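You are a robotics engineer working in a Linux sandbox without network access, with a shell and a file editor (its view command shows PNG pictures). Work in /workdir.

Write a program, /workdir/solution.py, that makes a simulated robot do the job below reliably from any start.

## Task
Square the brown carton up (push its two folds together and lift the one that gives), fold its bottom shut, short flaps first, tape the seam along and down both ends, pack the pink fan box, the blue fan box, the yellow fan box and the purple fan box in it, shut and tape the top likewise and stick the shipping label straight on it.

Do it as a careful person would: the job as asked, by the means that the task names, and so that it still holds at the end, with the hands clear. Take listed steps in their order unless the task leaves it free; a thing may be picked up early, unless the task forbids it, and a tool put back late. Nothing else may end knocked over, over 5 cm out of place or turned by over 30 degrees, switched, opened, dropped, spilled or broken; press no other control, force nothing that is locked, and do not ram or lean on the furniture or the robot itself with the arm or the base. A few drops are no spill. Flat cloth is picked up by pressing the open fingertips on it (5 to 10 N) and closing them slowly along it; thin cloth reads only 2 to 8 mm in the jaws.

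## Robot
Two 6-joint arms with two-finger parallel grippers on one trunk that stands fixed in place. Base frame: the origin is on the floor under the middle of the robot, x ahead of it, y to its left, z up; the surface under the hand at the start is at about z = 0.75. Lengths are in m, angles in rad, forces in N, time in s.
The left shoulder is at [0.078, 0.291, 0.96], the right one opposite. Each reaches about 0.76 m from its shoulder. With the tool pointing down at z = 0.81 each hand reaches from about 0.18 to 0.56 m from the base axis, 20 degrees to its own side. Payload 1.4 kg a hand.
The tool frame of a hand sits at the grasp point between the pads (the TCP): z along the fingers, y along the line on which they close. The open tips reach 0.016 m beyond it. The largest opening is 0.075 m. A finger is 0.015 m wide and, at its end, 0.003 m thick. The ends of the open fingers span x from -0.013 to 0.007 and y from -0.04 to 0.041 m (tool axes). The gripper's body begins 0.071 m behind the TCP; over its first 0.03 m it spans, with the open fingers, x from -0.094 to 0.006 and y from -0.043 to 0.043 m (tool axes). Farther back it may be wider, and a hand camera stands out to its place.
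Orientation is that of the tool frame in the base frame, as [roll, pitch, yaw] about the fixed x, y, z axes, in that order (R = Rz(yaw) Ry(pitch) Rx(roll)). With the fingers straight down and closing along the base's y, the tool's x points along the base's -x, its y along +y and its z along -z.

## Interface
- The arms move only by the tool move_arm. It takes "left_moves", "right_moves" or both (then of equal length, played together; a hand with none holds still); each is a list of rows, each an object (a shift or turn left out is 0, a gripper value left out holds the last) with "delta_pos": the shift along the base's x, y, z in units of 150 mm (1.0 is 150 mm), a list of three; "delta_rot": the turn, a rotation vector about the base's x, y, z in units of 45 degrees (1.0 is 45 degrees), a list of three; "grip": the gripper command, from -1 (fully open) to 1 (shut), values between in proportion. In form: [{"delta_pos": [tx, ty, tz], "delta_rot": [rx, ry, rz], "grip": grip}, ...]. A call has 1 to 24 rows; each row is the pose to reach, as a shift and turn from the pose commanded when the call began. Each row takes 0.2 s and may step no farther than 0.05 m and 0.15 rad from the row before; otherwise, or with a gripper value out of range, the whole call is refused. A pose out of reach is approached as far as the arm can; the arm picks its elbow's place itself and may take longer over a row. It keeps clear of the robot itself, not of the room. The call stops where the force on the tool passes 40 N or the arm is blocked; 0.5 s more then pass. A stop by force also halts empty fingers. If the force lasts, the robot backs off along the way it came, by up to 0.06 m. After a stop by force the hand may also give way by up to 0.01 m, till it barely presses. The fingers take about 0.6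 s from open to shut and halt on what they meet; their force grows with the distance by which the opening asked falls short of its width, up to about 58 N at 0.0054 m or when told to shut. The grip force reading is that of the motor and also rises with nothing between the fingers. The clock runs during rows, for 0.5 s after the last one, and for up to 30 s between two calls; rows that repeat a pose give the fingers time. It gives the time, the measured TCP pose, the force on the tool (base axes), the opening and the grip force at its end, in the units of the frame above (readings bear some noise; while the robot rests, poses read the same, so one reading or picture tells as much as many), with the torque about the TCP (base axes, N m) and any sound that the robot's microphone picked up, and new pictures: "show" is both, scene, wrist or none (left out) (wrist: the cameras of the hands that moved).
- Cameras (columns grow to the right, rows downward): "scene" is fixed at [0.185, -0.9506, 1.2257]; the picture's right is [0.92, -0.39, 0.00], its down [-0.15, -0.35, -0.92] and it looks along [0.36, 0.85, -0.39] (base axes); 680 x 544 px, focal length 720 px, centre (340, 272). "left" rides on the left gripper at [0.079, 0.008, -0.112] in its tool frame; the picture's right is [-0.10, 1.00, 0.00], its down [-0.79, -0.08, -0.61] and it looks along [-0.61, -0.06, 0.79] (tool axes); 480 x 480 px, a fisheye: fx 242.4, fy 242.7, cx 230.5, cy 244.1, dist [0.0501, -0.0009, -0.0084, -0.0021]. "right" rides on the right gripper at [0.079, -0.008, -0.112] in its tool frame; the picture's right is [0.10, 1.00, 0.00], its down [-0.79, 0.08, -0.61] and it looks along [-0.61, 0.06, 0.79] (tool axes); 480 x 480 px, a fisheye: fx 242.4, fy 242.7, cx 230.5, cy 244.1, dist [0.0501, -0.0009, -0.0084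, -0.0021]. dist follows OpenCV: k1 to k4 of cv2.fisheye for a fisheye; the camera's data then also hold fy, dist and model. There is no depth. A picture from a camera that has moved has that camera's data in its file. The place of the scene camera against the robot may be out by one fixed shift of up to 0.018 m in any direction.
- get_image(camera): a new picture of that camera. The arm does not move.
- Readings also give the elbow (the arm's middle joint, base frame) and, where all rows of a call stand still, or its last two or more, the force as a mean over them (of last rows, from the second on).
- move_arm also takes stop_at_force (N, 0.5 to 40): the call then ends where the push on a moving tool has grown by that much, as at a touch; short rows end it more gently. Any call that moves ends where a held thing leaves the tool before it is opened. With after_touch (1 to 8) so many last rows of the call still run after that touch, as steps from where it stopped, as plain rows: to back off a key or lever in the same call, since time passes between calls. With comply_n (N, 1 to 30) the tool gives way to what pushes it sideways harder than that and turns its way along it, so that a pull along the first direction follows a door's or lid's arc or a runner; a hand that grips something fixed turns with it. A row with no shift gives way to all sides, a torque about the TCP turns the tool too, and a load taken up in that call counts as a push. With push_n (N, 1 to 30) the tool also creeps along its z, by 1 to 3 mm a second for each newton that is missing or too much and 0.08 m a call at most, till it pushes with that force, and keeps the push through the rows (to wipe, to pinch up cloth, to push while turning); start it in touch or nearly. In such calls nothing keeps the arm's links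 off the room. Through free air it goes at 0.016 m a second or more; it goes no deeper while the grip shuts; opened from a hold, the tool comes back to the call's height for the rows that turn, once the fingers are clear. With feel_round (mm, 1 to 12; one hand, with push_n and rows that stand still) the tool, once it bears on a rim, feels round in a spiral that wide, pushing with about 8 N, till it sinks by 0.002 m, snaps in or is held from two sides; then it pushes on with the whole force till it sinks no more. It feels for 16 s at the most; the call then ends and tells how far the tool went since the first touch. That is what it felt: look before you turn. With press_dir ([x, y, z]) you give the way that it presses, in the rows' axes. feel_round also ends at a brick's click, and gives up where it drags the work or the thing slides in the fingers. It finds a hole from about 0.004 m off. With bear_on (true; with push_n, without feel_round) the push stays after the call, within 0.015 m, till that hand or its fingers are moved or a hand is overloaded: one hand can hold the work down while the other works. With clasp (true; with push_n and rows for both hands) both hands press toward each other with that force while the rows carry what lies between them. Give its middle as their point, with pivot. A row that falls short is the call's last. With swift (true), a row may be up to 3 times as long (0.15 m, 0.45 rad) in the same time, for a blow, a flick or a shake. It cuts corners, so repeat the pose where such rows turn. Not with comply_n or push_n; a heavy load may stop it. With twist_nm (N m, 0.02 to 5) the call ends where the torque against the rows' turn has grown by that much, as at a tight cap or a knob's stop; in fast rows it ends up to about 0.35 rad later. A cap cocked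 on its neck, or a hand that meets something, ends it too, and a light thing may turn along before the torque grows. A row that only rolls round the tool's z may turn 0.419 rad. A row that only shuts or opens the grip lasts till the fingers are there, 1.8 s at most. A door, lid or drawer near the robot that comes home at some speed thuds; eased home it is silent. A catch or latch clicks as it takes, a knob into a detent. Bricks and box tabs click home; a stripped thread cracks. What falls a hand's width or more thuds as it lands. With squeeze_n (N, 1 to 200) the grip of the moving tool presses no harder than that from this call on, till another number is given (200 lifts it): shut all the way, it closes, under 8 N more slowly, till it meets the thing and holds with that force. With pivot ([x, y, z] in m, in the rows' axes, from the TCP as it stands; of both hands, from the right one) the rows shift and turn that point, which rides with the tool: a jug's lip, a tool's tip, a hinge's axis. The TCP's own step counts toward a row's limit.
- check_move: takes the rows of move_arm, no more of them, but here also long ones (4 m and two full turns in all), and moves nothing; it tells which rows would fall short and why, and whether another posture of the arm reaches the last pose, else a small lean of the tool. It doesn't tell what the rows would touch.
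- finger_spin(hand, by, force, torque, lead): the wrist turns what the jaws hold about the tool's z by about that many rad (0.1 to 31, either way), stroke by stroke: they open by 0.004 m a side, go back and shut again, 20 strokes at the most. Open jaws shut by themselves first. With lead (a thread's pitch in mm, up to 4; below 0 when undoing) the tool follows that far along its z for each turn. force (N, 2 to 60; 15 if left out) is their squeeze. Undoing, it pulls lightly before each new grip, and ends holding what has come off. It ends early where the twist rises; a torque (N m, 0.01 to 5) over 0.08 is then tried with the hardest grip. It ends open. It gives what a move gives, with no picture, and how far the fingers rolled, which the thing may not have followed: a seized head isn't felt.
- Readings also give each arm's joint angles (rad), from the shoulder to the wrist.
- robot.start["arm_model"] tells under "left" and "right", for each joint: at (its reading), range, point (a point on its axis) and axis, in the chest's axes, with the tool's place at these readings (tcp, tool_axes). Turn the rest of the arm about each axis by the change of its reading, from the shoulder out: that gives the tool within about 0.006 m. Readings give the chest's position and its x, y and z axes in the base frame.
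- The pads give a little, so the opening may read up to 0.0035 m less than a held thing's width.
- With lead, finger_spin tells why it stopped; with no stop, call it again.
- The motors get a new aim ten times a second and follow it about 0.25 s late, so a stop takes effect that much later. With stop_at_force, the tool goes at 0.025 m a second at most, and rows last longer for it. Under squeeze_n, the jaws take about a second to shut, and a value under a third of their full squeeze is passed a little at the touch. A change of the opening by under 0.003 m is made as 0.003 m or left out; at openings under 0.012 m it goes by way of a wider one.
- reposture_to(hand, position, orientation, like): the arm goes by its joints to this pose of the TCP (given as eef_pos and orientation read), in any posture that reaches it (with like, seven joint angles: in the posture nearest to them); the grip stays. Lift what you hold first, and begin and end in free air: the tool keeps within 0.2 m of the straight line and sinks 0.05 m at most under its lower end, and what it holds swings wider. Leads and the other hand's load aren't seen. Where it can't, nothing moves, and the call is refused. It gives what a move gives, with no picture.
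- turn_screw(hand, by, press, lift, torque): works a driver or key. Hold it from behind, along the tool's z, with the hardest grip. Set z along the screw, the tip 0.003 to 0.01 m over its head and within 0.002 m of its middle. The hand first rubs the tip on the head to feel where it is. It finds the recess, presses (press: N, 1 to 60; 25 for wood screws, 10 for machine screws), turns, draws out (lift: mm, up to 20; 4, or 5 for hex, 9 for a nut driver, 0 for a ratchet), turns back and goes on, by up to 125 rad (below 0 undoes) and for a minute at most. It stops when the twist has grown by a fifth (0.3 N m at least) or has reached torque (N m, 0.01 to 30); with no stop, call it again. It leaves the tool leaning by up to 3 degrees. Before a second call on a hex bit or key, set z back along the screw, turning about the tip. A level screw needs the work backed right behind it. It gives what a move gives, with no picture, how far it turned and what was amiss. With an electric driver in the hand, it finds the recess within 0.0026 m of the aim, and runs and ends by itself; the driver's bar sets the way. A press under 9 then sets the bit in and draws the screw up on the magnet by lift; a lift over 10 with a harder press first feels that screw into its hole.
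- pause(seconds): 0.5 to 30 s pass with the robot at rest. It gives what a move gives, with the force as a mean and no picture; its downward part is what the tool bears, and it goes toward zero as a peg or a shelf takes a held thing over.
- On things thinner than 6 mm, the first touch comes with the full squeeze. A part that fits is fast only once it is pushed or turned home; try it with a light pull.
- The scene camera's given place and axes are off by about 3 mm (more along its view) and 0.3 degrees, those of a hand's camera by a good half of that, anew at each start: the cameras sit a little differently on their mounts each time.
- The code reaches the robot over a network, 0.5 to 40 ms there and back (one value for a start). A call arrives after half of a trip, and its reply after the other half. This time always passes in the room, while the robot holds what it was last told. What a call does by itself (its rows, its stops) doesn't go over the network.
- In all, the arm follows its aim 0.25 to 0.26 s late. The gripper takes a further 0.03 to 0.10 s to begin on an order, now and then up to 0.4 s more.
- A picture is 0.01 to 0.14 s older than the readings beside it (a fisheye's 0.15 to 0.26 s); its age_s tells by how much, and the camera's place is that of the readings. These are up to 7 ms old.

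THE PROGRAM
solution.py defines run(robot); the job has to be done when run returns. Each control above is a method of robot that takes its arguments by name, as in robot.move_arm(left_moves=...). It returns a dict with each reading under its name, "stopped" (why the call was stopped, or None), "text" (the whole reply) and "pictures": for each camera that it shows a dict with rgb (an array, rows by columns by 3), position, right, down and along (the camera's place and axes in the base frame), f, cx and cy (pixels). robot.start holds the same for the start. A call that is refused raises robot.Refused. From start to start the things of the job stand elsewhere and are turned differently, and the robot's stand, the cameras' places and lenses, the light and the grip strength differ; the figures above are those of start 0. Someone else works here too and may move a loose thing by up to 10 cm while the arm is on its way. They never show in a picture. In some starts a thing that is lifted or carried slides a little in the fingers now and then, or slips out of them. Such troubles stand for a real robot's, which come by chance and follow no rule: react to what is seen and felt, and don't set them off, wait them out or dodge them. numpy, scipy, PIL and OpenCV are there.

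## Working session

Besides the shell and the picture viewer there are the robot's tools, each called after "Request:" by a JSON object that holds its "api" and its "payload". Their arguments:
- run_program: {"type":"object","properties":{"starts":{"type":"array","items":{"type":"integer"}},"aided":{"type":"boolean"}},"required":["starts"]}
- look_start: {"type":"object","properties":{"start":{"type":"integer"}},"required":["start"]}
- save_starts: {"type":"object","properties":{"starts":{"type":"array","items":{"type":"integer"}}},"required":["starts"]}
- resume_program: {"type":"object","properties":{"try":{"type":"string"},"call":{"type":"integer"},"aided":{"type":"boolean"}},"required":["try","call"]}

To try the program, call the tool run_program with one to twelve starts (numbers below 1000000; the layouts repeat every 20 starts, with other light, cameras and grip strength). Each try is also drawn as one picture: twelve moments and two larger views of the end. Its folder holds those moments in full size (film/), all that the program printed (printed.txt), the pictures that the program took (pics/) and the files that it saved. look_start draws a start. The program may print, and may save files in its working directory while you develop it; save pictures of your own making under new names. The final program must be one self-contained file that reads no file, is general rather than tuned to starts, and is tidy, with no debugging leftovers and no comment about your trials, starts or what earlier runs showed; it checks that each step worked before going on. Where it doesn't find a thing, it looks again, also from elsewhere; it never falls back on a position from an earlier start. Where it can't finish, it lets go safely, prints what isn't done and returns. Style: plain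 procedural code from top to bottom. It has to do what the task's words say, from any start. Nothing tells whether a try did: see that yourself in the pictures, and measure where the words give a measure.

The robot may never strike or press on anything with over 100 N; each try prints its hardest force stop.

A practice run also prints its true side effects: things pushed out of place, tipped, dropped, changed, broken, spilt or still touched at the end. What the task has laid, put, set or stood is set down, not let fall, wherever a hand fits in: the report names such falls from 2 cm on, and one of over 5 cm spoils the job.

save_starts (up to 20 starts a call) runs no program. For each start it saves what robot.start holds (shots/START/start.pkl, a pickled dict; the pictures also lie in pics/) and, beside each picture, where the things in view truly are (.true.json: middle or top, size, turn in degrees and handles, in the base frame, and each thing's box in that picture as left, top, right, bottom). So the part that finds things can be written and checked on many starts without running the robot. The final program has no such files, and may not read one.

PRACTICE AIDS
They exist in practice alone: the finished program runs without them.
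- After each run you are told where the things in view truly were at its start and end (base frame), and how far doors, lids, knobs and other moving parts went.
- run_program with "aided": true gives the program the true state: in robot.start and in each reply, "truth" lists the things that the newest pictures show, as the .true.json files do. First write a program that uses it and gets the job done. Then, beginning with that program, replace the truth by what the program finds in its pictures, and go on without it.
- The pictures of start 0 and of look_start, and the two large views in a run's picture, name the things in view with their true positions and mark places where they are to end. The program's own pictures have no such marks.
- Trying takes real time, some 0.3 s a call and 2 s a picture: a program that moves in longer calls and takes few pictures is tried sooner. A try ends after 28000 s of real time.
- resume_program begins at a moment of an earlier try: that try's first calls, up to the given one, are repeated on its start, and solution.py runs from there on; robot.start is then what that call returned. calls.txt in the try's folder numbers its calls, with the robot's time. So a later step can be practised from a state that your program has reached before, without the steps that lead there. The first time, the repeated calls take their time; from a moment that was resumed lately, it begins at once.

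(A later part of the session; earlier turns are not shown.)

```bash
cd /workdir; cat parts/p8_tape.py
```

```text
# ---------------------------------------------------------------- the tape gun

ROLLER = .0125
GUN_BALLS = np.array([(x, y, z, .013) for x, y in ((0, 0), (-.012, .015), (-.04, 0), (-.07, 0)) for z in (-.016, .016)]
                     + [(*(ROLL_AT + .027 * Rz(angle)[:, 0]), .03) for angle in range(0, 360, 60)]
                     + [(x, .034, 0, .017) for x in (-.22, -.255, -.29)])


def gun_load(lean, turn, tilt=0):
    R = Rx(-tilt) @ Ry(-lean) @ Rz(turn) @ DOWN
    pads = vec(-.187, .034, -.004) if turn else vec(-.205 + lean / 2000, .034, 0)
    return Record(lean=lean, **vars(load_of((pads + R @ TIP, R), GUN_BALLS, 4.3, vec(-.12, .05, 0), HANDLE[1])))


def gun_over(carton, y, z, slope, x=0.):
    """The gun with its roller y along the seam and z over the shut flaps, and its handle rising at a slope."""
    return carton.at + carton.R @ [x, y, HINGE[FAR] + .002 + z], carton.R @ Rz(-90) @ Ry(slope) @ Rx(90)


END = HALF[1] + .002 + ROLLER
TAIL = .052
TAPE_WAY = ((-END - .008, -TAIL, 87), (-END - .02, .025, 85), (-.05, ROLLER, 70), (0, ROLLER, 55), (.05, ROLLER, 46),
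            (.1, ROLLER, 38), (END, ROLLER, 36), (END, -TAIL, 36), (END, -TAIL, 58), (END + .015, -TAIL, 36))


def gun_grasps(turn, spots):
    blocks = obstacles('gun')
    options = [grasp_option('right', gun_load(lean, turn), spots, blocks, AROUND_HANDLE)
               for lean in ((20, 14) if turn else (25, 15, 5))]
    if turn or ranked(options):
        return options
    return [grasp_option('right', gun_load(lean, 0, tilt), spots, blocks, AROUND_HANDLE) for lean, tilt in ((25, 14), (-3, 0))]


def parking_spot(gun, places, turns):
    """The best of these places to move the gun to, where the hand can then take it with each of these turns."""
    blocks, spots = obstacles('gun') + reserved(), []
    for place in places:
        spot = gun_lying(*place)
        spot.room, spot.bonus = room_for(spot, blocks), -spot.at[1] / 20
        for turn, where in [(turn, [spot]) for turn in turns] + [(0, [gun, spot])]:
            if spot.room > 0:
                spot.room = min(spot.room, max(choice.room for choice in gun_grasps(turn, where)))
        spots.append(spot)
    return best_of(spots, 'move the gun')


def move_gun(spot):
    relocate('gun', best_of(gun_grasps(0, [things['gun'], spot]), 'grip the gun'))


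def gun_fallen(x, y, angle, pitch, tilt):
    """The gun as a fall may leave it, leaning or on edge, with the middle of its roll over x, y."""
    R = Rz(angle) @ Ry(-pitch) @ Rx(tilt)
    return gun_at(vec(x, y, TABLE - np.vstack(gun_bodies(gun_at(NONE, R)))[:, 2].min()) - R @ ROLL_AT * [1, 1, 0], R)


def find_fallen_gun(views):
    """The gun in any posture; the red of its handle tells which way it points. It lies flat unless that fits clearly worse."""
    def bodies(gun):
        return gun_bodies(gun) + [solid(block(gun.at + gun.R @ [-.04, .066, 0], gun.R @ Rz(-42), [.105, .003, .048]))]

    def starts(*postures):
        return [max((vec(*hub[:2], angle, *posture) for angle in range(-180, 180, 8)),
                    key=lambda x: covered(views, reds, gun_bodies(gun_fallen(*x))[:1])) for hub, posture in product(hubs, postures)]

    images = [np.maximum(evidence(view, GUN_COLOURS), -.5) for view in views]
    reds = [np.maximum(evidence(view, ['red']), -.1) for view in views]
    hubs = things['gun'].blocks[0][0], spot_from_above(views, images, (.08, .08), TABLE + ROLL, [things['gun'].place])
    flat = gun_lying(*fit(lambda x: bodies(gun_lying(*x)), [gun_fallen(*x).place for x in starts((0, 0))],
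                          [.01, .01, 8], views, images)[0])
    fallen = gun_fallen(*fit(lambda x: bodies(gun_fallen(*x)), starts((20, -90), (12, -45), (5, 45), (7, 90)),
                             [.01, .01, 8, 6, 12], views, images)[0])
    keep('fallen', views); say('fallen', I(flat.place * [1000, 1000, 1]), I(fallen.place * [1000, 1000, 1]), I(np.degrees(np.arcsin(fallen.R[2]))), I([covered(views, images, bodies(g)) for g in (flat, fallen)]))  # dev
    return fallen if covered(views, images, bodies(fallen)) > 1.1 * covered(views, images, bodies(flat)) else flat


def see_gun():
    views = []
    for steepness in (70, 55, 55):
        views += look('right', surroundings(things['gun']), views, steepness) or snap('right')
        things['gun'] = find_fallen_gun(views)
    return things['gun']


def nudges(gun, lines):
    for line in lines:
        for choice in ranked(strokes('right', line, range(10, 65, 9), obstacles('gun'))):
            choice.room = min(choice.room, gap_to_blocks(choice.balls[:2], gun.blocks).min(), .012)
            choice.bonus = np.linalg.norm(line[0] - gun.blocks[0][0]) / 20 - choice.poses[0][1][2, 2] / 50
            yield choice


def nudging_options(gun):
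    """Strokes that tip the gun onto its side where it has room to fall, or else swing its handle toward the robot."""
    hub, face, tips, swings = gun.blocks[0][0], Rz(heading(gun.R[:, 2]))[:, 0], [], []
    tipped = gun_fallen(*(hub - .075 * face)[:2], gun.place[2], 0, 0)
    near = np.linalg.norm((tipped.blocks[2][0] - SHOULDER['right'])[:2]) < .63
    if gun.R[2, 2] < .7 and near and gap_of(tipped.blocks, obstacles('gun')) > -.01:
        tips = [[hub + out * face + up * UP for out, up in ((gap, .026), (.028, .028), (-.005, .049), (-.07, .046))]
                for gap in (.045, .06)]
    swing = np.clip(wrapped(heading(hub - SHOULDER['right']) + 15 - gun.place[2]), -45, 45)
    for along, gap in product((.035, .01, -.015, -.04), (.032, .045, .06)) if abs(swing) > 15 else ():
        start = gun.blocks[2][0] + along * gun.R[:, 0] + np.sign(swing) * gap * Rz(gun.place[2])[:, 1]
        swings.append((start, hub + Rz(swing + 15 * np.sign(swing)) @ (start - hub)))
    return ranked(nudges(gun, tips)) or ranked(nudges(gun, swings))


def room_to_grip(gun):
    return max(choice.room for turn in (0, 180) for choice in gun_grasps(turn, [gun])) if gun.R[2, 2] > .9 else 0


def recover_gun():
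    """Looks how the gun has come to rest after a fall, and nudges it till it lies on its side within easy reach."""
    for _ in attempts('get hold of the gun', 7):
        gun = see_gun()
        options = nudging_options(gun) if room_to_grip(gun) < .02 else []
        if room_to_grip(gun) > 0 and not options:
            return
        above, *line, off = best_of(options, 'reach the gun').poses
        travel('right', above, opening=.002)
        settle('right')
        move(.006, right=line)
        say('nudge', I(line[0][0], 1000), I(line[-1][0], 1000), I(off[1][:, 2], 100), I(pose('right')[0] - line[-1][0], 1000), I(felt('right')))  # dev
        move(.015, right=[shifted(line[-1], .01 * unit(line[0][0] - line[-1][0])), off])


def ready_gun():
    """Turns the gun on the table till the hand can take it the other way round, as taping needs."""
    for _ in attempts('turn the gun'):
        if room_to_grip(things['gun']) <= 0:
            recover_gun()
        gun = things['gun']
        if gap_of(gun.blocks, reserved()) > -.01 and ranked(gun_grasps(180, [gun])):
            return
        move_gun(parking_spot(gun, product(np.arange(.22, .52, .02), np.arange(-.68, -.42, .02), range(30, 91, 10)), [180]))


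def lean_on_gun(expected):
    """The gun may sag between the pads. How far the hand leans on it then shows in the size of the roll."""
    view, = snap('right')
    view.balls = view.balls[:0]

    def roll_face(x):
        p, grasp = gun_load(x[0], 180).grasp
        R = view.tool[1] @ grasp.T
        return [drum(view.tool[0] + R @ (ROLL_AT + [x[1], x[2], .025] - p), R, ROLL, 0)]

    x, match = fit(roll_face, [vec(expected, 0, 0)], [3, .003, .002], [view], [evidence(view, GUN_COLOURS)])
    keep('inhand', [view]); say('lean', expected, I(x * [1, 1000, 1000]), '%.2f' % match, true_gun())  # dev
    return x[0] if match > .8 and abs(x[0] - expected) > 3 else expected


def take_gun():
    """Brings the gun to the carton's right end. Where it has slid in the fingers, it is laid down and taken anew."""
    for tries in attempts('take the gun'):
        ready_gun()
        choice = best_of(gun_grasps(180, [things['gun']]), 'grip the gun')
        if fetch('gun', choice, holding(choice.grip, *gun_over(things['carton'], *TAPE_WAY[1]))):
            lean = lean_on_gun(choice.grip.lean)
            arms['right'].load = arms['right'].taken.grip = gun_load(lean, 180)
            if abs(lean - choice.grip.lean) < 10 + 3 * tries:
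                return
            put_back('right')


def gun_hand(*place):
    return holding(arms['right'].taken.grip, *gun_over(things['carton'], *place))


def roll(*steps, pace=.008):
    """Moves the gun through (y, z, slope, push along the seam, push down)."""
    way = [(*gun_hand(y, z, slope), things['carton'].R @ [0, along, -down]) for y, z, slope, along, down in steps]
    if arms['right'].load:
        move(pace, right=way)
    if not arms['right'].load or behind('right', way[-1]) > .035:
        raise Stuck('the gun is off its way')
    lag(I(np.array(steps[-1]) * [1000, 1000, 1, 1, 1]), true_gun())  # dev


def roll_on_end(side, slope, start, stop):
    """Rolls up or down an end wall, again and harder unless tape is heard to come off the roll."""
    for tries in attempts('make the tape stick', 3):
        push = -side * (5.5 + tries)
        roll((side * END, start, slope, 0, 0))
        if behind('right') > .01:
            settle('right')
        roll((side * END, start, slope, push, 0))
        link.heard = ''
        roll((side * END, stop, slope, push, .5 + side))
        if 'rip' in link.heard:
            return


def holding_options():
    """The left fingertips on the far flap, where they steady the carton and let the gun pass, and the arm is stiff."""
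    carton, load = things['carton'], arms['right'].load
    gun = option('right', [gun_hand(*place) for place in TAPE_WAY[2:]], [], load.width, load)
    passing = np.array([commanded_shape('right', *at) for at in gun.poses])
    for along, turn, lean, twist in product((-.02, .01, .03, .055, .085), (-123, -131, -140, -150), (44, 52, 60, 68), (0, 30, 60)):
        at = carton.at + carton.R @ [.066, along, HINGE[FAR] + .008], carton.R @ Rz(turn) @ Ry(-lean) @ Rz(twist) @ DOWN
        choice = option('left', [shifted(at, .025 * UP), at, (*at, -12 * UP)], obstacles('carton'))
        if choice.room > 0:
            choice.room = min(choice.room, gap_between(choice.balls[1], gun.balls).min(),
                              gap_between(commanded_shape('left', *choice.poses[2]), passing).min() - APART)
            give = np.linalg.norm(aim('left', *choice.poses[2])[0] - aim('left', *at, NONE)[0])
            choice.bonus = -2 * max(give - .085, 0) - .6 * max(along, 0)
            choice.hold = I(along, 1000), turn, lean, twist, I(give, 1000)  # dev
            yield choice


def steady_carton():
    """The left hand leaves the seam to the gun and presses on the far flap."""
    hold = best_of(holding_options(), 'steady the carton')
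    say('hold', hold.hold, I(hold.room, 1000))  # dev
    move(.015, left=[arms['left'].goal[:2], shifted(arms['left'].goal[:2], things['carton'].R @ [0, .025, .02])])
    lag('off')  # dev
    move(.015, grip={'left': .002}, left=hold.poses[0])
    for force in (0, 6, 12):
        press('left', *hold.poses[1], -force * UP)


def tape_seam():
    """Rolls the tape up the right end, along the seam and down the left end, and tips the gun there to cut it."""
    roll((*TAPE_WAY[0], 0, 0))
    roll_on_end(-1, 87, -TAIL, -.012)
    roll((-END - .002, -.008, 87, 0, 0), (-END - .002, .025, 82, 0, 0), (-END + .025, .025, 70, 0, 0),
         (-END + .025, ROLLER, 70, 0, 0), (-END + .025, ROLLER, 70, 0, 3), pace=.011)
    roll((-END + .025, ROLLER, 70, 0, 9), (-END + .035, ROLLER, 73, 0, 9))
    steady_carton()
    roll((-.05, ROLLER, 70, 0, 8), (0, ROLLER, 55, 0, 7), (END - .021, ROLLER, 38, 0, 7))
    roll((END - .019, ROLLER, 38, 0, 0), (END + .004, ROLLER, 38, 0, 0), (END + .004, -.02, 36, 0, 0))
    roll_on_end(1, 36, -.02, -TAIL)
    for slope in (45, 55, 62):
        roll((END + max(0, .024 * sin(slope) - .011 * cos(slope) - ROLLER), -TAIL, slope, -4, 1))
    roll((END + .004, -TAIL, 55, 0, 0), (*TAPE_WAY[-1], 0, 0))


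def lay_gun_down():
    move(.015, left=[arms['left'].goal[:2], shifted(arms['left'].goal[:2], .03 * UP)])
    move(.015, right=gun_hand(END + .015, .03, 55, -.055))
    lag('free')  # dev
    put_back('right')


def taped(views, points):
    """The share of the points at which some view shows tape."""
    return np.any([sampled(view, cv2.dilate(evidence(view, ['orange']), np.ones((5, 5))), points) > .3 for view in views], 0).mean()


def check_tape():
    """Looks for the tape along the seam and down both ends of the carton."""
    def strip(ys, depths):
        return carton.at + np.array(list(product((-.008, .008), ys, HINGE[FAR] - depths))) @ carton.R.T

    views = see_carton()
    carton = things['carton']
    link.robot.get_image(camera='scene'); say('tape seam', I(taped(views, strip(np.linspace(-.11, .11, 16), vec(-.002))), 100))  # dev
    if taped(views, strip(np.linspace(-.11, .11, 16), vec(-.002))) < .85:
        raise Stuck('the tape does not cover the seam')
    for hand in HANDS:
        end, views = strip([SIDE[hand] * (HALF[1] + .002)], np.linspace(.006, .034, 8)), []
        for _ in attempts('tape the %s end of the carton' % hand, 3):
            views += look(hand, strip(SIDE[hand] * vec(.04, .12), vec(0, .03)), views, 45, SIDE[hand] * carton.R[:, 1])
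            keep('taped', views, end); say('tape', hand, I(taped(views, end), 100))  # dev
            if taped(views, end) > .8:
                break


def seal():
    """Tapes the flaps that the left hand holds down. Where it has had to let go, they are folded again first."""
    if not presses('left'):
        to_work(6)
        see_carton(flaps=(FAR, NEAR))
        fold_long_flaps()
    see_carton()
    take_gun()
    tape_seam()
    lay_gun_down()
    check_tape()


def put_gun_back():
    home = link.gun_home.place
    for _ in attempts('put the gun back'):
        gun = things['gun']
        if np.linalg.norm(gun.blocks[0][0] - link.gun_home.blocks[0][0]) < .035 and abs(wrapped(gun.place[2] - home[2])) < 22:
            return
        spots = []
        for x, y, turn in product((0, -.02, .02), (0, -.02, .02), (0, -10, 10, -20, 20)):
            spot = gun_lying(*(link.gun_home.blocks[0][0] + Rz(home[2] + turn) @ (HANDLE_AT - ROLL_AT))[:2] + [x, y], home[2] + turn)
            spot.room = min(max(choice.room for choice in gun_grasps(0, [gun, spot])), gap_of(spot.blocks, obstacles('gun')), .01)
            spot.bonus = -np.hypot(x, y) / 5 - abs(turn) / 3000
            spots.append(spot)
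        move_gun(best_of(spots, 'put the gun back'))
```

```bash
cd /workdir; d=$(ls -d */082_start250 2>/dev/null || ls -d 082_start250); echo $d; ls $d | head; cat $d/printed.txt; wc -l $d/calls.txt; sed -n 795,830p $d/calls.txt | cut -c1-220; cat e7.py; cat parts/p1_arm.py
```

```text
runs/082_start250
calls.txt
film
film.png
pics
printed.txt
solution.py
A move was refused: row 3 steps farther than a row can; nothing moved
Trouble: the label does not sit straight on the carton
Trouble: the carton does not stand as it should
Trouble: the label does not sit straight on the carton
Trouble: the carton does not stand as it should
Trouble: the label does not sit straight on the carton
Trouble: the carton does not stand as it should
Not done: smooth the label down
1005 runs/082_start250/calls.txt
795 1680.9 s move_arm
796 1683.2 s move_arm
797 1684.4 s move_arm
798 1686.7 s move_arm
799 1687.9 s move_arm
800 1690.0 s move_arm
801 1691.1 s move_arm
802 1693.3 s move_arm
803 1694.4 s move_arm
804 1696.6 s move_arm
805 1697.7 s move_arm
806 1699.8 s move_arm
807 1701.0 s move_arm
808 1701.9 s move_arm
809 1705.2 s move_arm
810 1707.5 s move_arm
811 1708.3 s move_arm
812 1710.9 s move_arm
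813 1711.6 s move_arm
814 1714.4 s move_arm
815 1716.8 s move_arm
816 1719.3 s move_arm
817 1720.1 s move_arm
818 1721.0 s move_arm
819 1723.5 s move_arm
820 1724.2 s move_arm
821 1725.0 s move_arm
822 1727.5 s move_arm
823 1728.9 s move_arm
824 1730.2 s move_arm
825 1733.7 s move_arm
826 1735.6 s move_arm
827 1736.3 s move_arm
828 1739.5 s move_arm
829 1740.3 s move_arm
830 1743.0 s move_arm
from off import *
import os
load('075_start230',14); run='082_start250'
names=sorted(os.path.basename(f)[:-4] for f in glob.glob(f'runs/{run}/pics/0[0-6]*.png') if 'scene' not in f)
V=[raw_view(run,n) for n in names]
import inspect
for h in HANDS:
    try: learn_grey([v for v in V if v.hand==h])
    except Exception as e: print(e)
    print(h,arms[h].grey)
c=things['carton']; known=on_table(c,.3885,-.1615,Rz(38.5))
ims=[];ev=[]
for group in (['761_left','763_right','765_left','767_right'],['803_left','805_left','808_left','810_left'],['890_left','892_right','894_left','896_right']):
    V=[raw_view(run,n) for n in group]
    seen,m=find_carton(known,V); print(group[0],seen.at,seen.angle,m)
    if group[0][0]=='8' and group[0][1]=='0' or group[0][0]=='7':
      for v in V:
        if v.hand=='right': continue
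        im=v.rgb.copy()
        for b in seen.plates[:4]: outline(im,v,b)
        ims.append(im[:400]); ev.append(((evidence(v,['brown'])+1)*127).astype(np.uint8)[:400])
sheet(ims+ev,6,scale=.62)
# ---------------------------------------------------------------- the arms: kinematics and shape

SHOULDER = {'left': vec(.06, .3, .96), 'right': vec(.06, -.3, .96)}
UPPER, FORE, FORE_BEND, WRIST = .264, .2523, .2402, .0739
TIP = vec(-.001, 0, .016)
HAND = vec(.0442, 0, .1665) + TIP
LOW = vec(-2.5, -1.536, .035, -1.536, -1.536, -2.059)
HIGH = vec(2.5, 2.059, 3.054, 1.536, 1.536, 2.059)
STIFFNESS = vec(80, 80, 80, 10, 10, 10)
MOST_GIVE = .17
SWEEP = vec(.4, .4, .35, .25, .2, .12)
LENS = {hand: vec(.079, .008 * SIDE[hand], -.112) - TIP for hand in HANDS}
WIDEST = .075
APART = .035

FINGER = np.array([(x, thick / 2, z, thick / 2 + .001)
                   for z, back, thick in ((-.003, -.009, .004), (-.016, -.014, .008), (-.031, -.024, .011),
                                          (-.046, -.036, .015), (-.061, -.052, .019), (-.078, -.082, .022))
                   for x in np.linspace(back, .008 - thick / 2, 2 + int(-back / .025))])
BODY = np.array([(x, y, -.098, .012) for x in (-.069, -.043, -.017) for y in (-.032, .032)]
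                + [(-.043, 0, z, .031) for z in (-.121, -.151, -.1825)]
                + [(x, 0, -.134, .01) for x in (0, .025, .05)] + [(.089, 0, -.138, .022)])
FINGERTIPS = np.r_[np.tile(FINGER[:, 2] > -.02, 2), np.zeros(len(BODY) + 17, bool)]
BETWEEN_FINGERS = Record(balls=FINGER * [1, 0, 1, 1])
FIXED = [block([0, 0, .835], np.eye(3), [.33, .86, .07]), block([-.04, 0, 1.2], np.eye(3), [.08, .08, .8])]
TABLE_TOP = block([.6, 0, TABLE - .05], np.eye(3), [1, 3, .1])


def joints_for(hand, p, R):
    """Joint angles for one pose or a stack of poses, and the room (rad) left to the nearest limit."""
    w = p - R @ HAND - SHOULDER[hand]
    yaw = np.arctan2(w[..., 1], w[..., 0])
    c, s = np.cos(yaw)[..., None], np.sin(yaw)[..., None]
    out, side = c * R[..., 0, :] + s * R[..., 1, :], c * R[..., 1, :] - s * R[..., 0, :]
    dip = np.arctan2(-R[..., 2, 2], out[..., 2])
    off_axis = np.hypot(w[..., 0], w[..., 1])
    r = off_axis - .02 - WRIST * np.cos(dip)
    z = w[..., 2] + WRIST * np.sin(dip)
    d = np.hypot(r, z)
    lift = np.pi / 2 - np.arctan2(z, r) - np.arccos(np.clip((UPPER ** 2 + d * d - FORE ** 2) / (2 * UPPER * d), -1, 1))
    elbow = np.pi + FORE_BEND - np.arccos(np.clip((UPPER ** 2 + FORE ** 2 - d * d) / (2 * UPPER * FORE), -1, 1))
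    q = np.stack([yaw, lift, elbow, dip + np.pi / 2 - lift - elbow, np.arcsin(np.clip(side[..., 2], -1, 1)),
                  np.arctan2(side[..., 0], side[..., 1])], -1)
    return q, np.minimum(np.minimum(q - LOW, HIGH - q).min(-1), np.minimum(UPPER + FORE - d, off_axis - .09) * 10)


def hand_at(hand, q):
    """The pose for joint angles, and the Jacobian (rows: shift, turn)."""
    yaw, lift, elbow, pitch, swing, roll = q
    out, side = vec(np.cos(yaw), np.sin(yaw), 0), vec(-np.sin(yaw), np.cos(yaw), 0)
    angles = vec(lift, lift + elbow - FORE_BEND, lift + elbow + pitch, lift + elbow + pitch + np.pi / 2)[:, None]
    upper, fore, ahead, under = np.sin(angles) * out + np.cos(angles) * UP
    joints = SHOULDER[hand] + np.cumsum([NONE, .02 * out, UPPER * upper, FORE * fore, WRIST * ahead, NONE], axis=0)
    z = np.cos(swing) * ahead + np.sin(swing) * side
    across = np.cos(swing) * side - np.sin(swing) * ahead
    R = np.array([np.cos(roll) * under + np.sin(roll) * across, np.cos(roll) * across - np.sin(roll) * under, z]).T
    p = joints[-1] + R @ HAND
    axes = np.array([UP, side, side, side, -under, z])
    return p, R, np.vstack([np.cross(axes, p - joints).T, axes.T])


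def own_weight(q):
    """The torque that the arm's weight puts on each joint."""
    lift, elbow, pitch, swing = q[1:5]
    ahead = lift + elbow + pitch
    wrist = (.855 + .574 * np.cos(swing)) * np.sin(ahead)
    fore = wrist + 4.54 * np.sin(lift + elbow - FORE_BEND)
    return vec(0, fore + 7.46 * np.sin(lift), fore, wrist, .574 * np.sin(swing) * np.cos(ahead), 0)


def error_terms(torque):
    """What the joint readings miss grows with these terms: an offset, flex and backlash."""
    return np.array([np.ones(6), torque, np.tanh(torque / .2)])


def arm_shape(hand, q, opening, load=None):
    """Balls (x, y, z, radius) of the load, fingers, hand, forearm and upper arm for each row of joint angles."""
    yaw, lift, elbow, pitch, swing, roll = np.atleast_2d(q).T[:, :, None]
    out = np.cos(yaw) * [1, 0, 0] + np.sin(yaw) * [0, 1, 0]
    side = np.cos(yaw) * [0, 1, 0] - np.sin(yaw) * [1, 0, 0]

    def way(angle):
        return np.sin(angle) * out + np.cos(angle) * UP

    root = SHOULDER[hand] + .02 * out
    fore_end = root + UPPER * way(lift) + FORE * way(lift + elbow - FORE_BEND)
    ahead, under = way(lift + elbow + pitch), way(lift + elbow + pitch + np.pi / 2)
    z = np.cos(swing) * ahead + np.sin(swing) * side
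    across = np.cos(swing) * side - np.sin(swing) * ahead
    axes = np.stack([np.cos(roll) * under + np.sin(roll) * across, np.cos(roll) * across - np.sin(roll) * under, z], 1)
    own = np.vstack([np.zeros((0, 4)) if load is None else load.balls]
                    + [(FINGER + [0, opening / 2, 0, 0]) * [1, s, 1, 1] for s in (-1, 1)] + [BODY])
    wrist = fore_end + WRIST * ahead
    at = np.concatenate([wrist[:, None] + (own[:, :3] + HAND) @ axes,
                         np.stack([wrist - .05 * under, wrist - .04 * ahead - .02 * under, fore_end], 1),
                         fore_end[:, None] - np.linspace(.045, .245, 6)[:, None] * way(lift + elbow)[:, None],
                         root[:, None] + np.linspace(UPPER, 0, 7)[:, None] * way(lift)[:, None],
                         (root - .02 * out - .05 * UP)[:, None]], 1)
    radius = np.r_[own[:, 3], .033, .03, .037, [.033] * 6, [.038] * 7, .045]
    return np.concatenate([at, np.broadcast_to(radius[:, None], at.shape[:2] + (1,))], 2)


def gap_to_blocks(balls, blocks):
    gap = np.ones(balls.shape[:-2])
    for centre, R, half in blocks:
        d = np.abs((balls[..., :3] - centre) @ R) - half
        outside = np.sqrt((np.maximum(d, 0) ** 2).sum(-1)) + np.minimum(d.max(-1), 0)
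        gap = np.minimum(gap, (outside - balls[..., 3]).min(-1))
    return gap


def gap_between(a, b):
    square = ((a[..., :3] ** 2).sum(-1)[..., :, None] + (b[..., :3] ** 2).sum(-1)[..., None, :]
              - 2 * a[..., :3] @ np.swapaxes(b[..., :3], -1, -2))
    return (np.sqrt(np.maximum(square, 0)) - a[..., :, None, 3] - b[..., None, :, 3]).min((-1, -2))


def gap_to_robot(balls):
    """The gap between an arm and its own links or the trunk."""
    return np.min([gap_to_blocks(balls[:, :-2], FIXED), gap_between(balls[:, :-17], balls[:, -8:]),
                   gap_between(balls[:, :-24], balls[:, -14:-8]) + .01,
                   gap_between(balls[:, -18:-17], balls[:, -14:-8]) + .015], axis=0)


# ---------------------------------------------------------------- the arms: readings and moves

def reading(hand):
    R = Rotation.from_euler('xyz', link.reply[hand + '_orientation']).as_matrix()
    return np.array(link.reply[hand + '_eef_pos']), R


def strained(hand):
    """The joint angles as read, and the torques that the world puts on the joints."""
    tcp, R = reading(hand)
    q = joints_for(hand, tcp + R @ TIP, R)[0]
    force = felt(hand)
    moment = link.reply[hand + '_moment'] - np.cross(R @ TIP, force)
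    return q, hand_at(hand, q)[2].T @ np.r_[force, moment] * (np.linalg.norm(force) > 2)


def read_joints(hand):
    """The joint angles as read, and the terms of their error."""
    q, torque = strained(hand)
    return q, error_terms(own_weight(q) + torque)


def corrected(hand, q, terms):
    """The true pose for joint readings, and the Jacobian."""
    arm = arms[hand]
    p, R, J = hand_at(hand, q + (arm.errors * terms).sum(0))
    tilt = turned(arm.base[3:])
    return SHOULDER[hand] + arm.base[:3] + tilt @ (p - SHOULDER[hand]), tilt @ R, J


def pose(hand):
    return corrected(hand, *read_joints(hand))[:2]


def felt(hand):
    return np.array(link.reply[hand + '_force'], float)


def jaws(hand):
    return link.reply[hand + '_gripper_width']


def holds(hand, load):
    return .7 * load.width <= jaws(hand) < load.width + .006


def shape_now(hand):
    return arm_shape(hand, joints_for(hand, *pose(hand))[0], jaws(hand), arms[hand].load)


def resync(hand):
    """Works out what a hand is commanded to do from where it is and what it feels."""
    arm = arms[hand]
    q, torque = strained(hand)
    p, R, _ = hand_at(hand, q - torque / STIFFNESS)
    force = -felt(hand) * torque.any() - (arm.load.weight if arm.load else 0) * UP
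    arm.sent, arm.goal, arm.trim = (p - R @ TIP, R), (*pose(hand), force), NONE


def connect(robot):
    link.robot, link.reply, link.rows_per_call = robot, robot.start, 24
    things.clear()
    for hand in HANDS:
        arms[hand] = Record(errors=USUAL_ERRORS.copy(), base=USUAL_BASE, mount=np.zeros(6), load=None, taken=None)
        resync(hand)


def aim(hand, p, R, force):
    """The TCP pose to command so that the soft arm stands at a pose, bears its load and exerts a force."""
    arm = arms[hand]
    back = turned(-arm.base[3:])
    q = joints_for(hand, SHOULDER[hand] + back @ (p + arm.trim - SHOULDER[hand] - arm.base[:3]), back @ R)[0]
    wrench = np.r_[force, NONE]
    if arm.load:
        lift = arm.load.weight * UP
        wrench = np.r_[force + lift, np.cross(R @ arm.load.point, force) + np.cross(R @ arm.load.centre, lift)]
    torque = hand_at(hand, q)[2].T @ wrench
    torque = torque / max(1, abs(torque / STIFFNESS).max() / MOST_GIVE)
    q = q + torque / STIFFNESS - (arm.errors * error_terms(own_weight(q) - torque)).sum(0)
    p, R, _ = hand_at(hand, np.clip(q, LOW + .01, HIGH - .01))
    return p - R @ TIP, R


def commanded_shape(hand, p, R, force=NONE):
    """The arm as it would stand if nothing held it back; the robot keeps these shapes of its arms apart."""
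    tcp, R = aim(hand, p, R, force)
    return arm_shape(hand, joints_for(hand, tcp + R @ TIP, R)[0], .02)[0]


def presses(hand):
    return arms[hand].goal[2][2] < -7.5


def room_taken(hand):
    """The balls that the other arm has to keep clear of."""
    if presses(hand):
        return np.vstack([shape_now(hand)[0], commanded_shape(hand, *arms[hand].goal) + [0, 0, 0, .015]])
    return shape_now(hand)[0]


def press(hand, p, R, force):
    """Leans on a spot. Where the robot takes that for a blockage and stops, it is tried again more gently."""
    for tries in attempts('press with the %s hand' % hand, 3):
        if move(.01, **{hand: (p, R, force * (1 - tries / 6))}):
            return


def recover(halted, moved):
    """A stop slackens the arms. A hand that was only holding something down presses on it again."""
    pressing = {hand: arms[hand].goal for hand in halted if hand not in moved and presses(hand)}
    wait(1)
    for hand in halted:
        resync(hand)
    for hand, goal in pressing.items():
        press(hand, *goal)


def send(goals, grip=None, show=None, **options):
    """Plays rows of (position, axes, force) for each hand. Tells whether they all ran."""
    count, batch = len(next(iter(goals.values()))), link.rows_per_call
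    for first in range(0, count, batch):
        call, last = dict(options), {}
        for hand, rows in goals.items():
            p0, R0 = arms[hand].sent
            aims = [aim(hand, *row) for row in rows[first:first + batch]]
            jaw = {'grip': float(np.clip(1 - 2 * grip[hand] / WIDEST, -1, 1))} if hand in (grip or {}) else {}
            call[hand + '_moves'] = [dict(jaw, delta_pos=((p - p0) / .15).tolist(),
                                          delta_rot=(turn_of(R @ R0.T) / (np.pi / 4)).tolist()) for p, R in aims]
            last[hand] = aims[-1], rows[first:first + batch][-1]
        if show and first + batch >= count:
            call['show'] = show
        try:
            link.reply = link.robot.move_arm(**call)
        except link.robot.Refused as refusal:
            print('A move was refused:', refusal)
            say('!! REFUSED', refusal)  # dev
            recover(list(goals), goals)
            return False
        link.heard += link.reply.get('heard') or ''
        for hand in goals:
            arms[hand].sent, arms[hand].goal = last[hand]
        short = [line for line in link.reply['text'].split('\n') if 'out of reach' in line]
        halted = [hand for hand in HANDS if link.reply['stopped'] or any(line.startswith(hand) for line in short)]
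        for hand in HANDS:
            if arms[hand].load and not holds(hand, arms[hand].load):
                arms[hand].load = None
                halted.append(hand)
        if halted:
            recover(halted, goals)
            return False
    return True


def blend(a, b, share):
    return a[0] + (b[0] - a[0]) * share, turned(turn_of(b[1] @ a[1].T) * share) @ a[1], a[2] + (b[2] - a[2]) * share


def stride(a, b, step):
    """The length of the row from one pose to the next, as a share of what is allowed."""
    return max(np.linalg.norm(b[0] - a[0]) / step, np.linalg.norm(turn_of(b[1] @ a[1].T)) / min(.145, .03 + step * 3))


def move(step=.03, hold=0, grip=None, show=None, squeeze=None, **ways):
    """Moves the named hands together along straight lines through poses, each with an optional force to exert."""
    ways = {hand: way if isinstance(way, list) else [way] for hand, way in ways.items()}
    ways = {hand: [arms[hand].goal] + [(*goal, NONE)[:3] for goal in way] for hand, way in ways.items()}
    for hand, way in ways.items():
        if any(joints_for(hand, p, R)[1] < -.15 for p, R, _ in way[1:]):
            raise Stuck('the %s hand cannot reach that far' % hand)
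    rows, sent = {hand: [] for hand in ways}, {hand: arms[hand].sent for hand in ways}
    for leg in range(len(next(iter(ways.values()))) - 1):
        count = 1
        while True:
            part = {hand: [blend(*way[leg:leg + 2], (i + 1) / count) for i in range(count)] for hand, way in ways.items()}
            aims = {hand: [aim(hand, *row) for row in [ways[hand][leg]] + part[hand]] for hand in ways}
            longest = max(stride(a, b, step) for line in aims.values() for a, b in zip(line, line[1:]))
            if longest <= 1 and all(stride(sent[hand], aims[hand][1], .049) <= 1 for hand in ways) or count > 200:
                break
            count = max(count + 1, int(np.ceil(count * longest)))
        for hand in ways:
            rows[hand] += part[hand]
            sent[hand] = aims[hand][-1]
    rows = {hand: line + line[-1:] * hold for hand, line in rows.items()}
    return send(rows, grip, show, **({'squeeze_n': squeeze} if squeeze else {}))


def set_jaws(squeeze=None, **openings):
    return move(grip=openings, squeeze=squeeze, **{hand: arms[hand].goal for hand in openings})


def wait(seconds):
    link.reply = link.robot.pause(seconds=seconds)


def settle(*hands):
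    """Makes up for what hands in free air have come to rest off their goals."""
    for _ in range(3):
        off = {hand: arms[hand].goal[0] - pose(hand)[0] for hand in hands}
        off = {hand: miss for hand, miss in off.items() if .0015 < np.linalg.norm(miss) < .02}
        if not off:
            return
        for hand in off:
            arms[hand].trim = np.clip(arms[hand].trim + off[hand] * .8, -.01, .01)
        move(**{hand: arms[hand].goal for hand in off})


def behind(hand, goal=None):
    return np.linalg.norm((goal or arms[hand].goal)[0] - pose(hand)[0])


def route(hand, goal, blocks, opening):
    """A clear way to a pose as rows of joint angles, found by growing two random trees toward each other."""
    ends = np.array([joints_for(hand, *end[:2])[0] for end in (arms[hand].goal, goal)])
    neighbour = room_taken(OTHER[hand])

    def gaps(q):
        balls = arm_shape(hand, q, opening, arms[hand].load or BETWEEN_FINGERS)
        wrist_out = np.sin(q[:, 1:4].cumsum(1) - [0, FORE_BEND, 0]) @ [UPPER, FORE, WRIST]
        return np.min([gap_to_blocks(balls, blocks + [TABLE_TOP]), gap_between(balls, neighbour) - .015,
                       gap_to_robot(balls) + .008, wrist_out - .07], axis=0)

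    def line(a, b):
        return np.linspace(a, b, int(np.linalg.norm((b - a) * SWEEP) / .015) + 2)

    def clear(a, b):
        q = line(a, b)
        away = np.linalg.norm((q[:, None] - ends) * SWEEP, axis=2)
        return (gaps(q) > np.minimum(room, (at_ends + .15 * away).min(1) - .004)).all()

    at_ends, room = gaps(ends), .02
    if clear(*ends):
        return line(*ends)
    chance = np.random.default_rng(0)
    trees, found = [[[ends[0]]], [[ends[1]]]], []
    for n in range(2000):
        room = room if found else np.interp(n, [300, 1500], [.02, .004])
        mine, theirs = trees[n % 2], trees[1 - n % 2]
        way = mine[int(len(mine) * chance.random() ** 2)]
        q = way[-1] + (ends[1 - n % 2] - way[-1]) * chance.random() / 2
        q = q + chance.normal(0, chance.choice([.02, .05, .09]), 6) / SWEEP
        q = np.clip(q, LOW + [0, 0, .5, .08, .15, .08], HIGH - [0, 0, .1, .08, .15, .08])
        if clear(way[-1], q):
            mine.append(way + [q])
            for rest in sorted(theirs, key=lambda other: np.linalg.norm((other[-1] - q) * SWEEP))[:3]:
                if clear(q, rest[-1]):
                    found.append((mine[-1] + rest[::-1])[::1 - 2 * (n % 2)])
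        if len(found) > 12:
            break
    if not found:
        raise Stuck('there is no clear way for the %s hand' % hand)
    best = min(found, key=lambda way: np.linalg.norm(np.diff(way, axis=0) * SWEEP, axis=1).sum())
    return np.vstack([best[:1]] + [line(a, b)[1:] for a, b in zip(best, best[1:])])


def travel(hand, goal, opening=None, step=.04, blocks=None):
    """Takes a hand through free air to a pose, around all that is known to stand about. It halts if its load slips."""
    load = arms[hand].load
    for _ in attempts('move the %s arm' % hand, 4):
        q = route(hand, goal, obstacles() if blocks is None else blocks, max(jaws(hand), opening or 0))
        fine = [(*hand_at(hand, a + (b - a) * s)[:2], NONE) for a, b in zip(q, q[1:]) for s in (0, .33, .67)]
        fine.append((*goal[:2], NONE))
        rows = [blend(arms[hand].goal, fine[0], share) for share in (.2, .4, .6, .8) if arms[hand].goal[2].any()] + fine[:1]
        for now, then in zip(fine[1:], fine[2:]):
            if stride(rows[-1], then, step) > .95:
                rows.append(now)
        if send({hand: rows + fine[-1:]}, None if opening is None else {hand: opening}):
            if load or behind(hand) < .02:
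                return
            recover([hand], [hand])
        if arms[hand].load is not load:
            return


def take_places(*choices):
    """Takes hands to their first poses, one after the other. Where the second stands in the way, it goes aside first."""
    if len(choices) > 1 and gap_between(choices[0].balls[0], shape_now(choices[1].hand)[0]) < APART + .02:
        rest(choices[1].hand)
    for choice in choices:
        travel(choice.hand, choice.poses[0], opening=max(choice.opening, .002))


def option(hand, poses, blocks, opening=0., load=None, **details):
    """One way of using a hand: its poses, its balls in them, and the room (m) that they leave it."""
    q, room = joints_for(hand, np.array([p[0] for p in poses]), np.array([p[1] for p in poses]))
    choice = Record(hand=hand, poses=poses, opening=opening, room=(room.min() - .04) / 8, balls=None, bonus=0)
    vars(choice).update(details)
    if choice.room > 0:
        choice.balls = balls = arm_shape(hand, q, opening, load)
        choice.room = min(choice.room, gap_to_blocks(balls, blocks).min(), gap_to_blocks(balls[:, -30:], [TABLE_TOP]).min())
    if choice.room > 0:
        wrist = gap_to_blocks(balls[:, -17:-16], blocks + [TABLE_TOP]).min() - .015
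        choice.room = min(choice.room, wrist, gap_to_robot(balls).min())
    return choice


def merit(choice):
    return min(choice.room, .03) + choice.bonus


def ranked(choices):
    return sorted((choice for choice in choices if choice.room > 0), key=merit, reverse=True)


def pairings(lefts, rights, most=40):
    """Ways of using both hands at once that keep the arms apart."""
    pairs = []
    for left, right in product(ranked(lefts)[:most], ranked(rights)[:most]):
        both = min(len(left.poses), len(right.poses))
        apart = gap_between(left.balls[:both, -30:], right.balls[:both, -30:]).min() - APART
        pairs.append(Record(left=left, right=right, room=min(left.room, right.room, apart),
                            bonus=left.bonus + right.bonus + (min(left.room, .03) + min(right.room, .03)) / 10))
    return pairs


def best_of(choices, what):
    for choice in ranked(choices):
        return choice
    raise Stuck('there is no room to ' + what)
```

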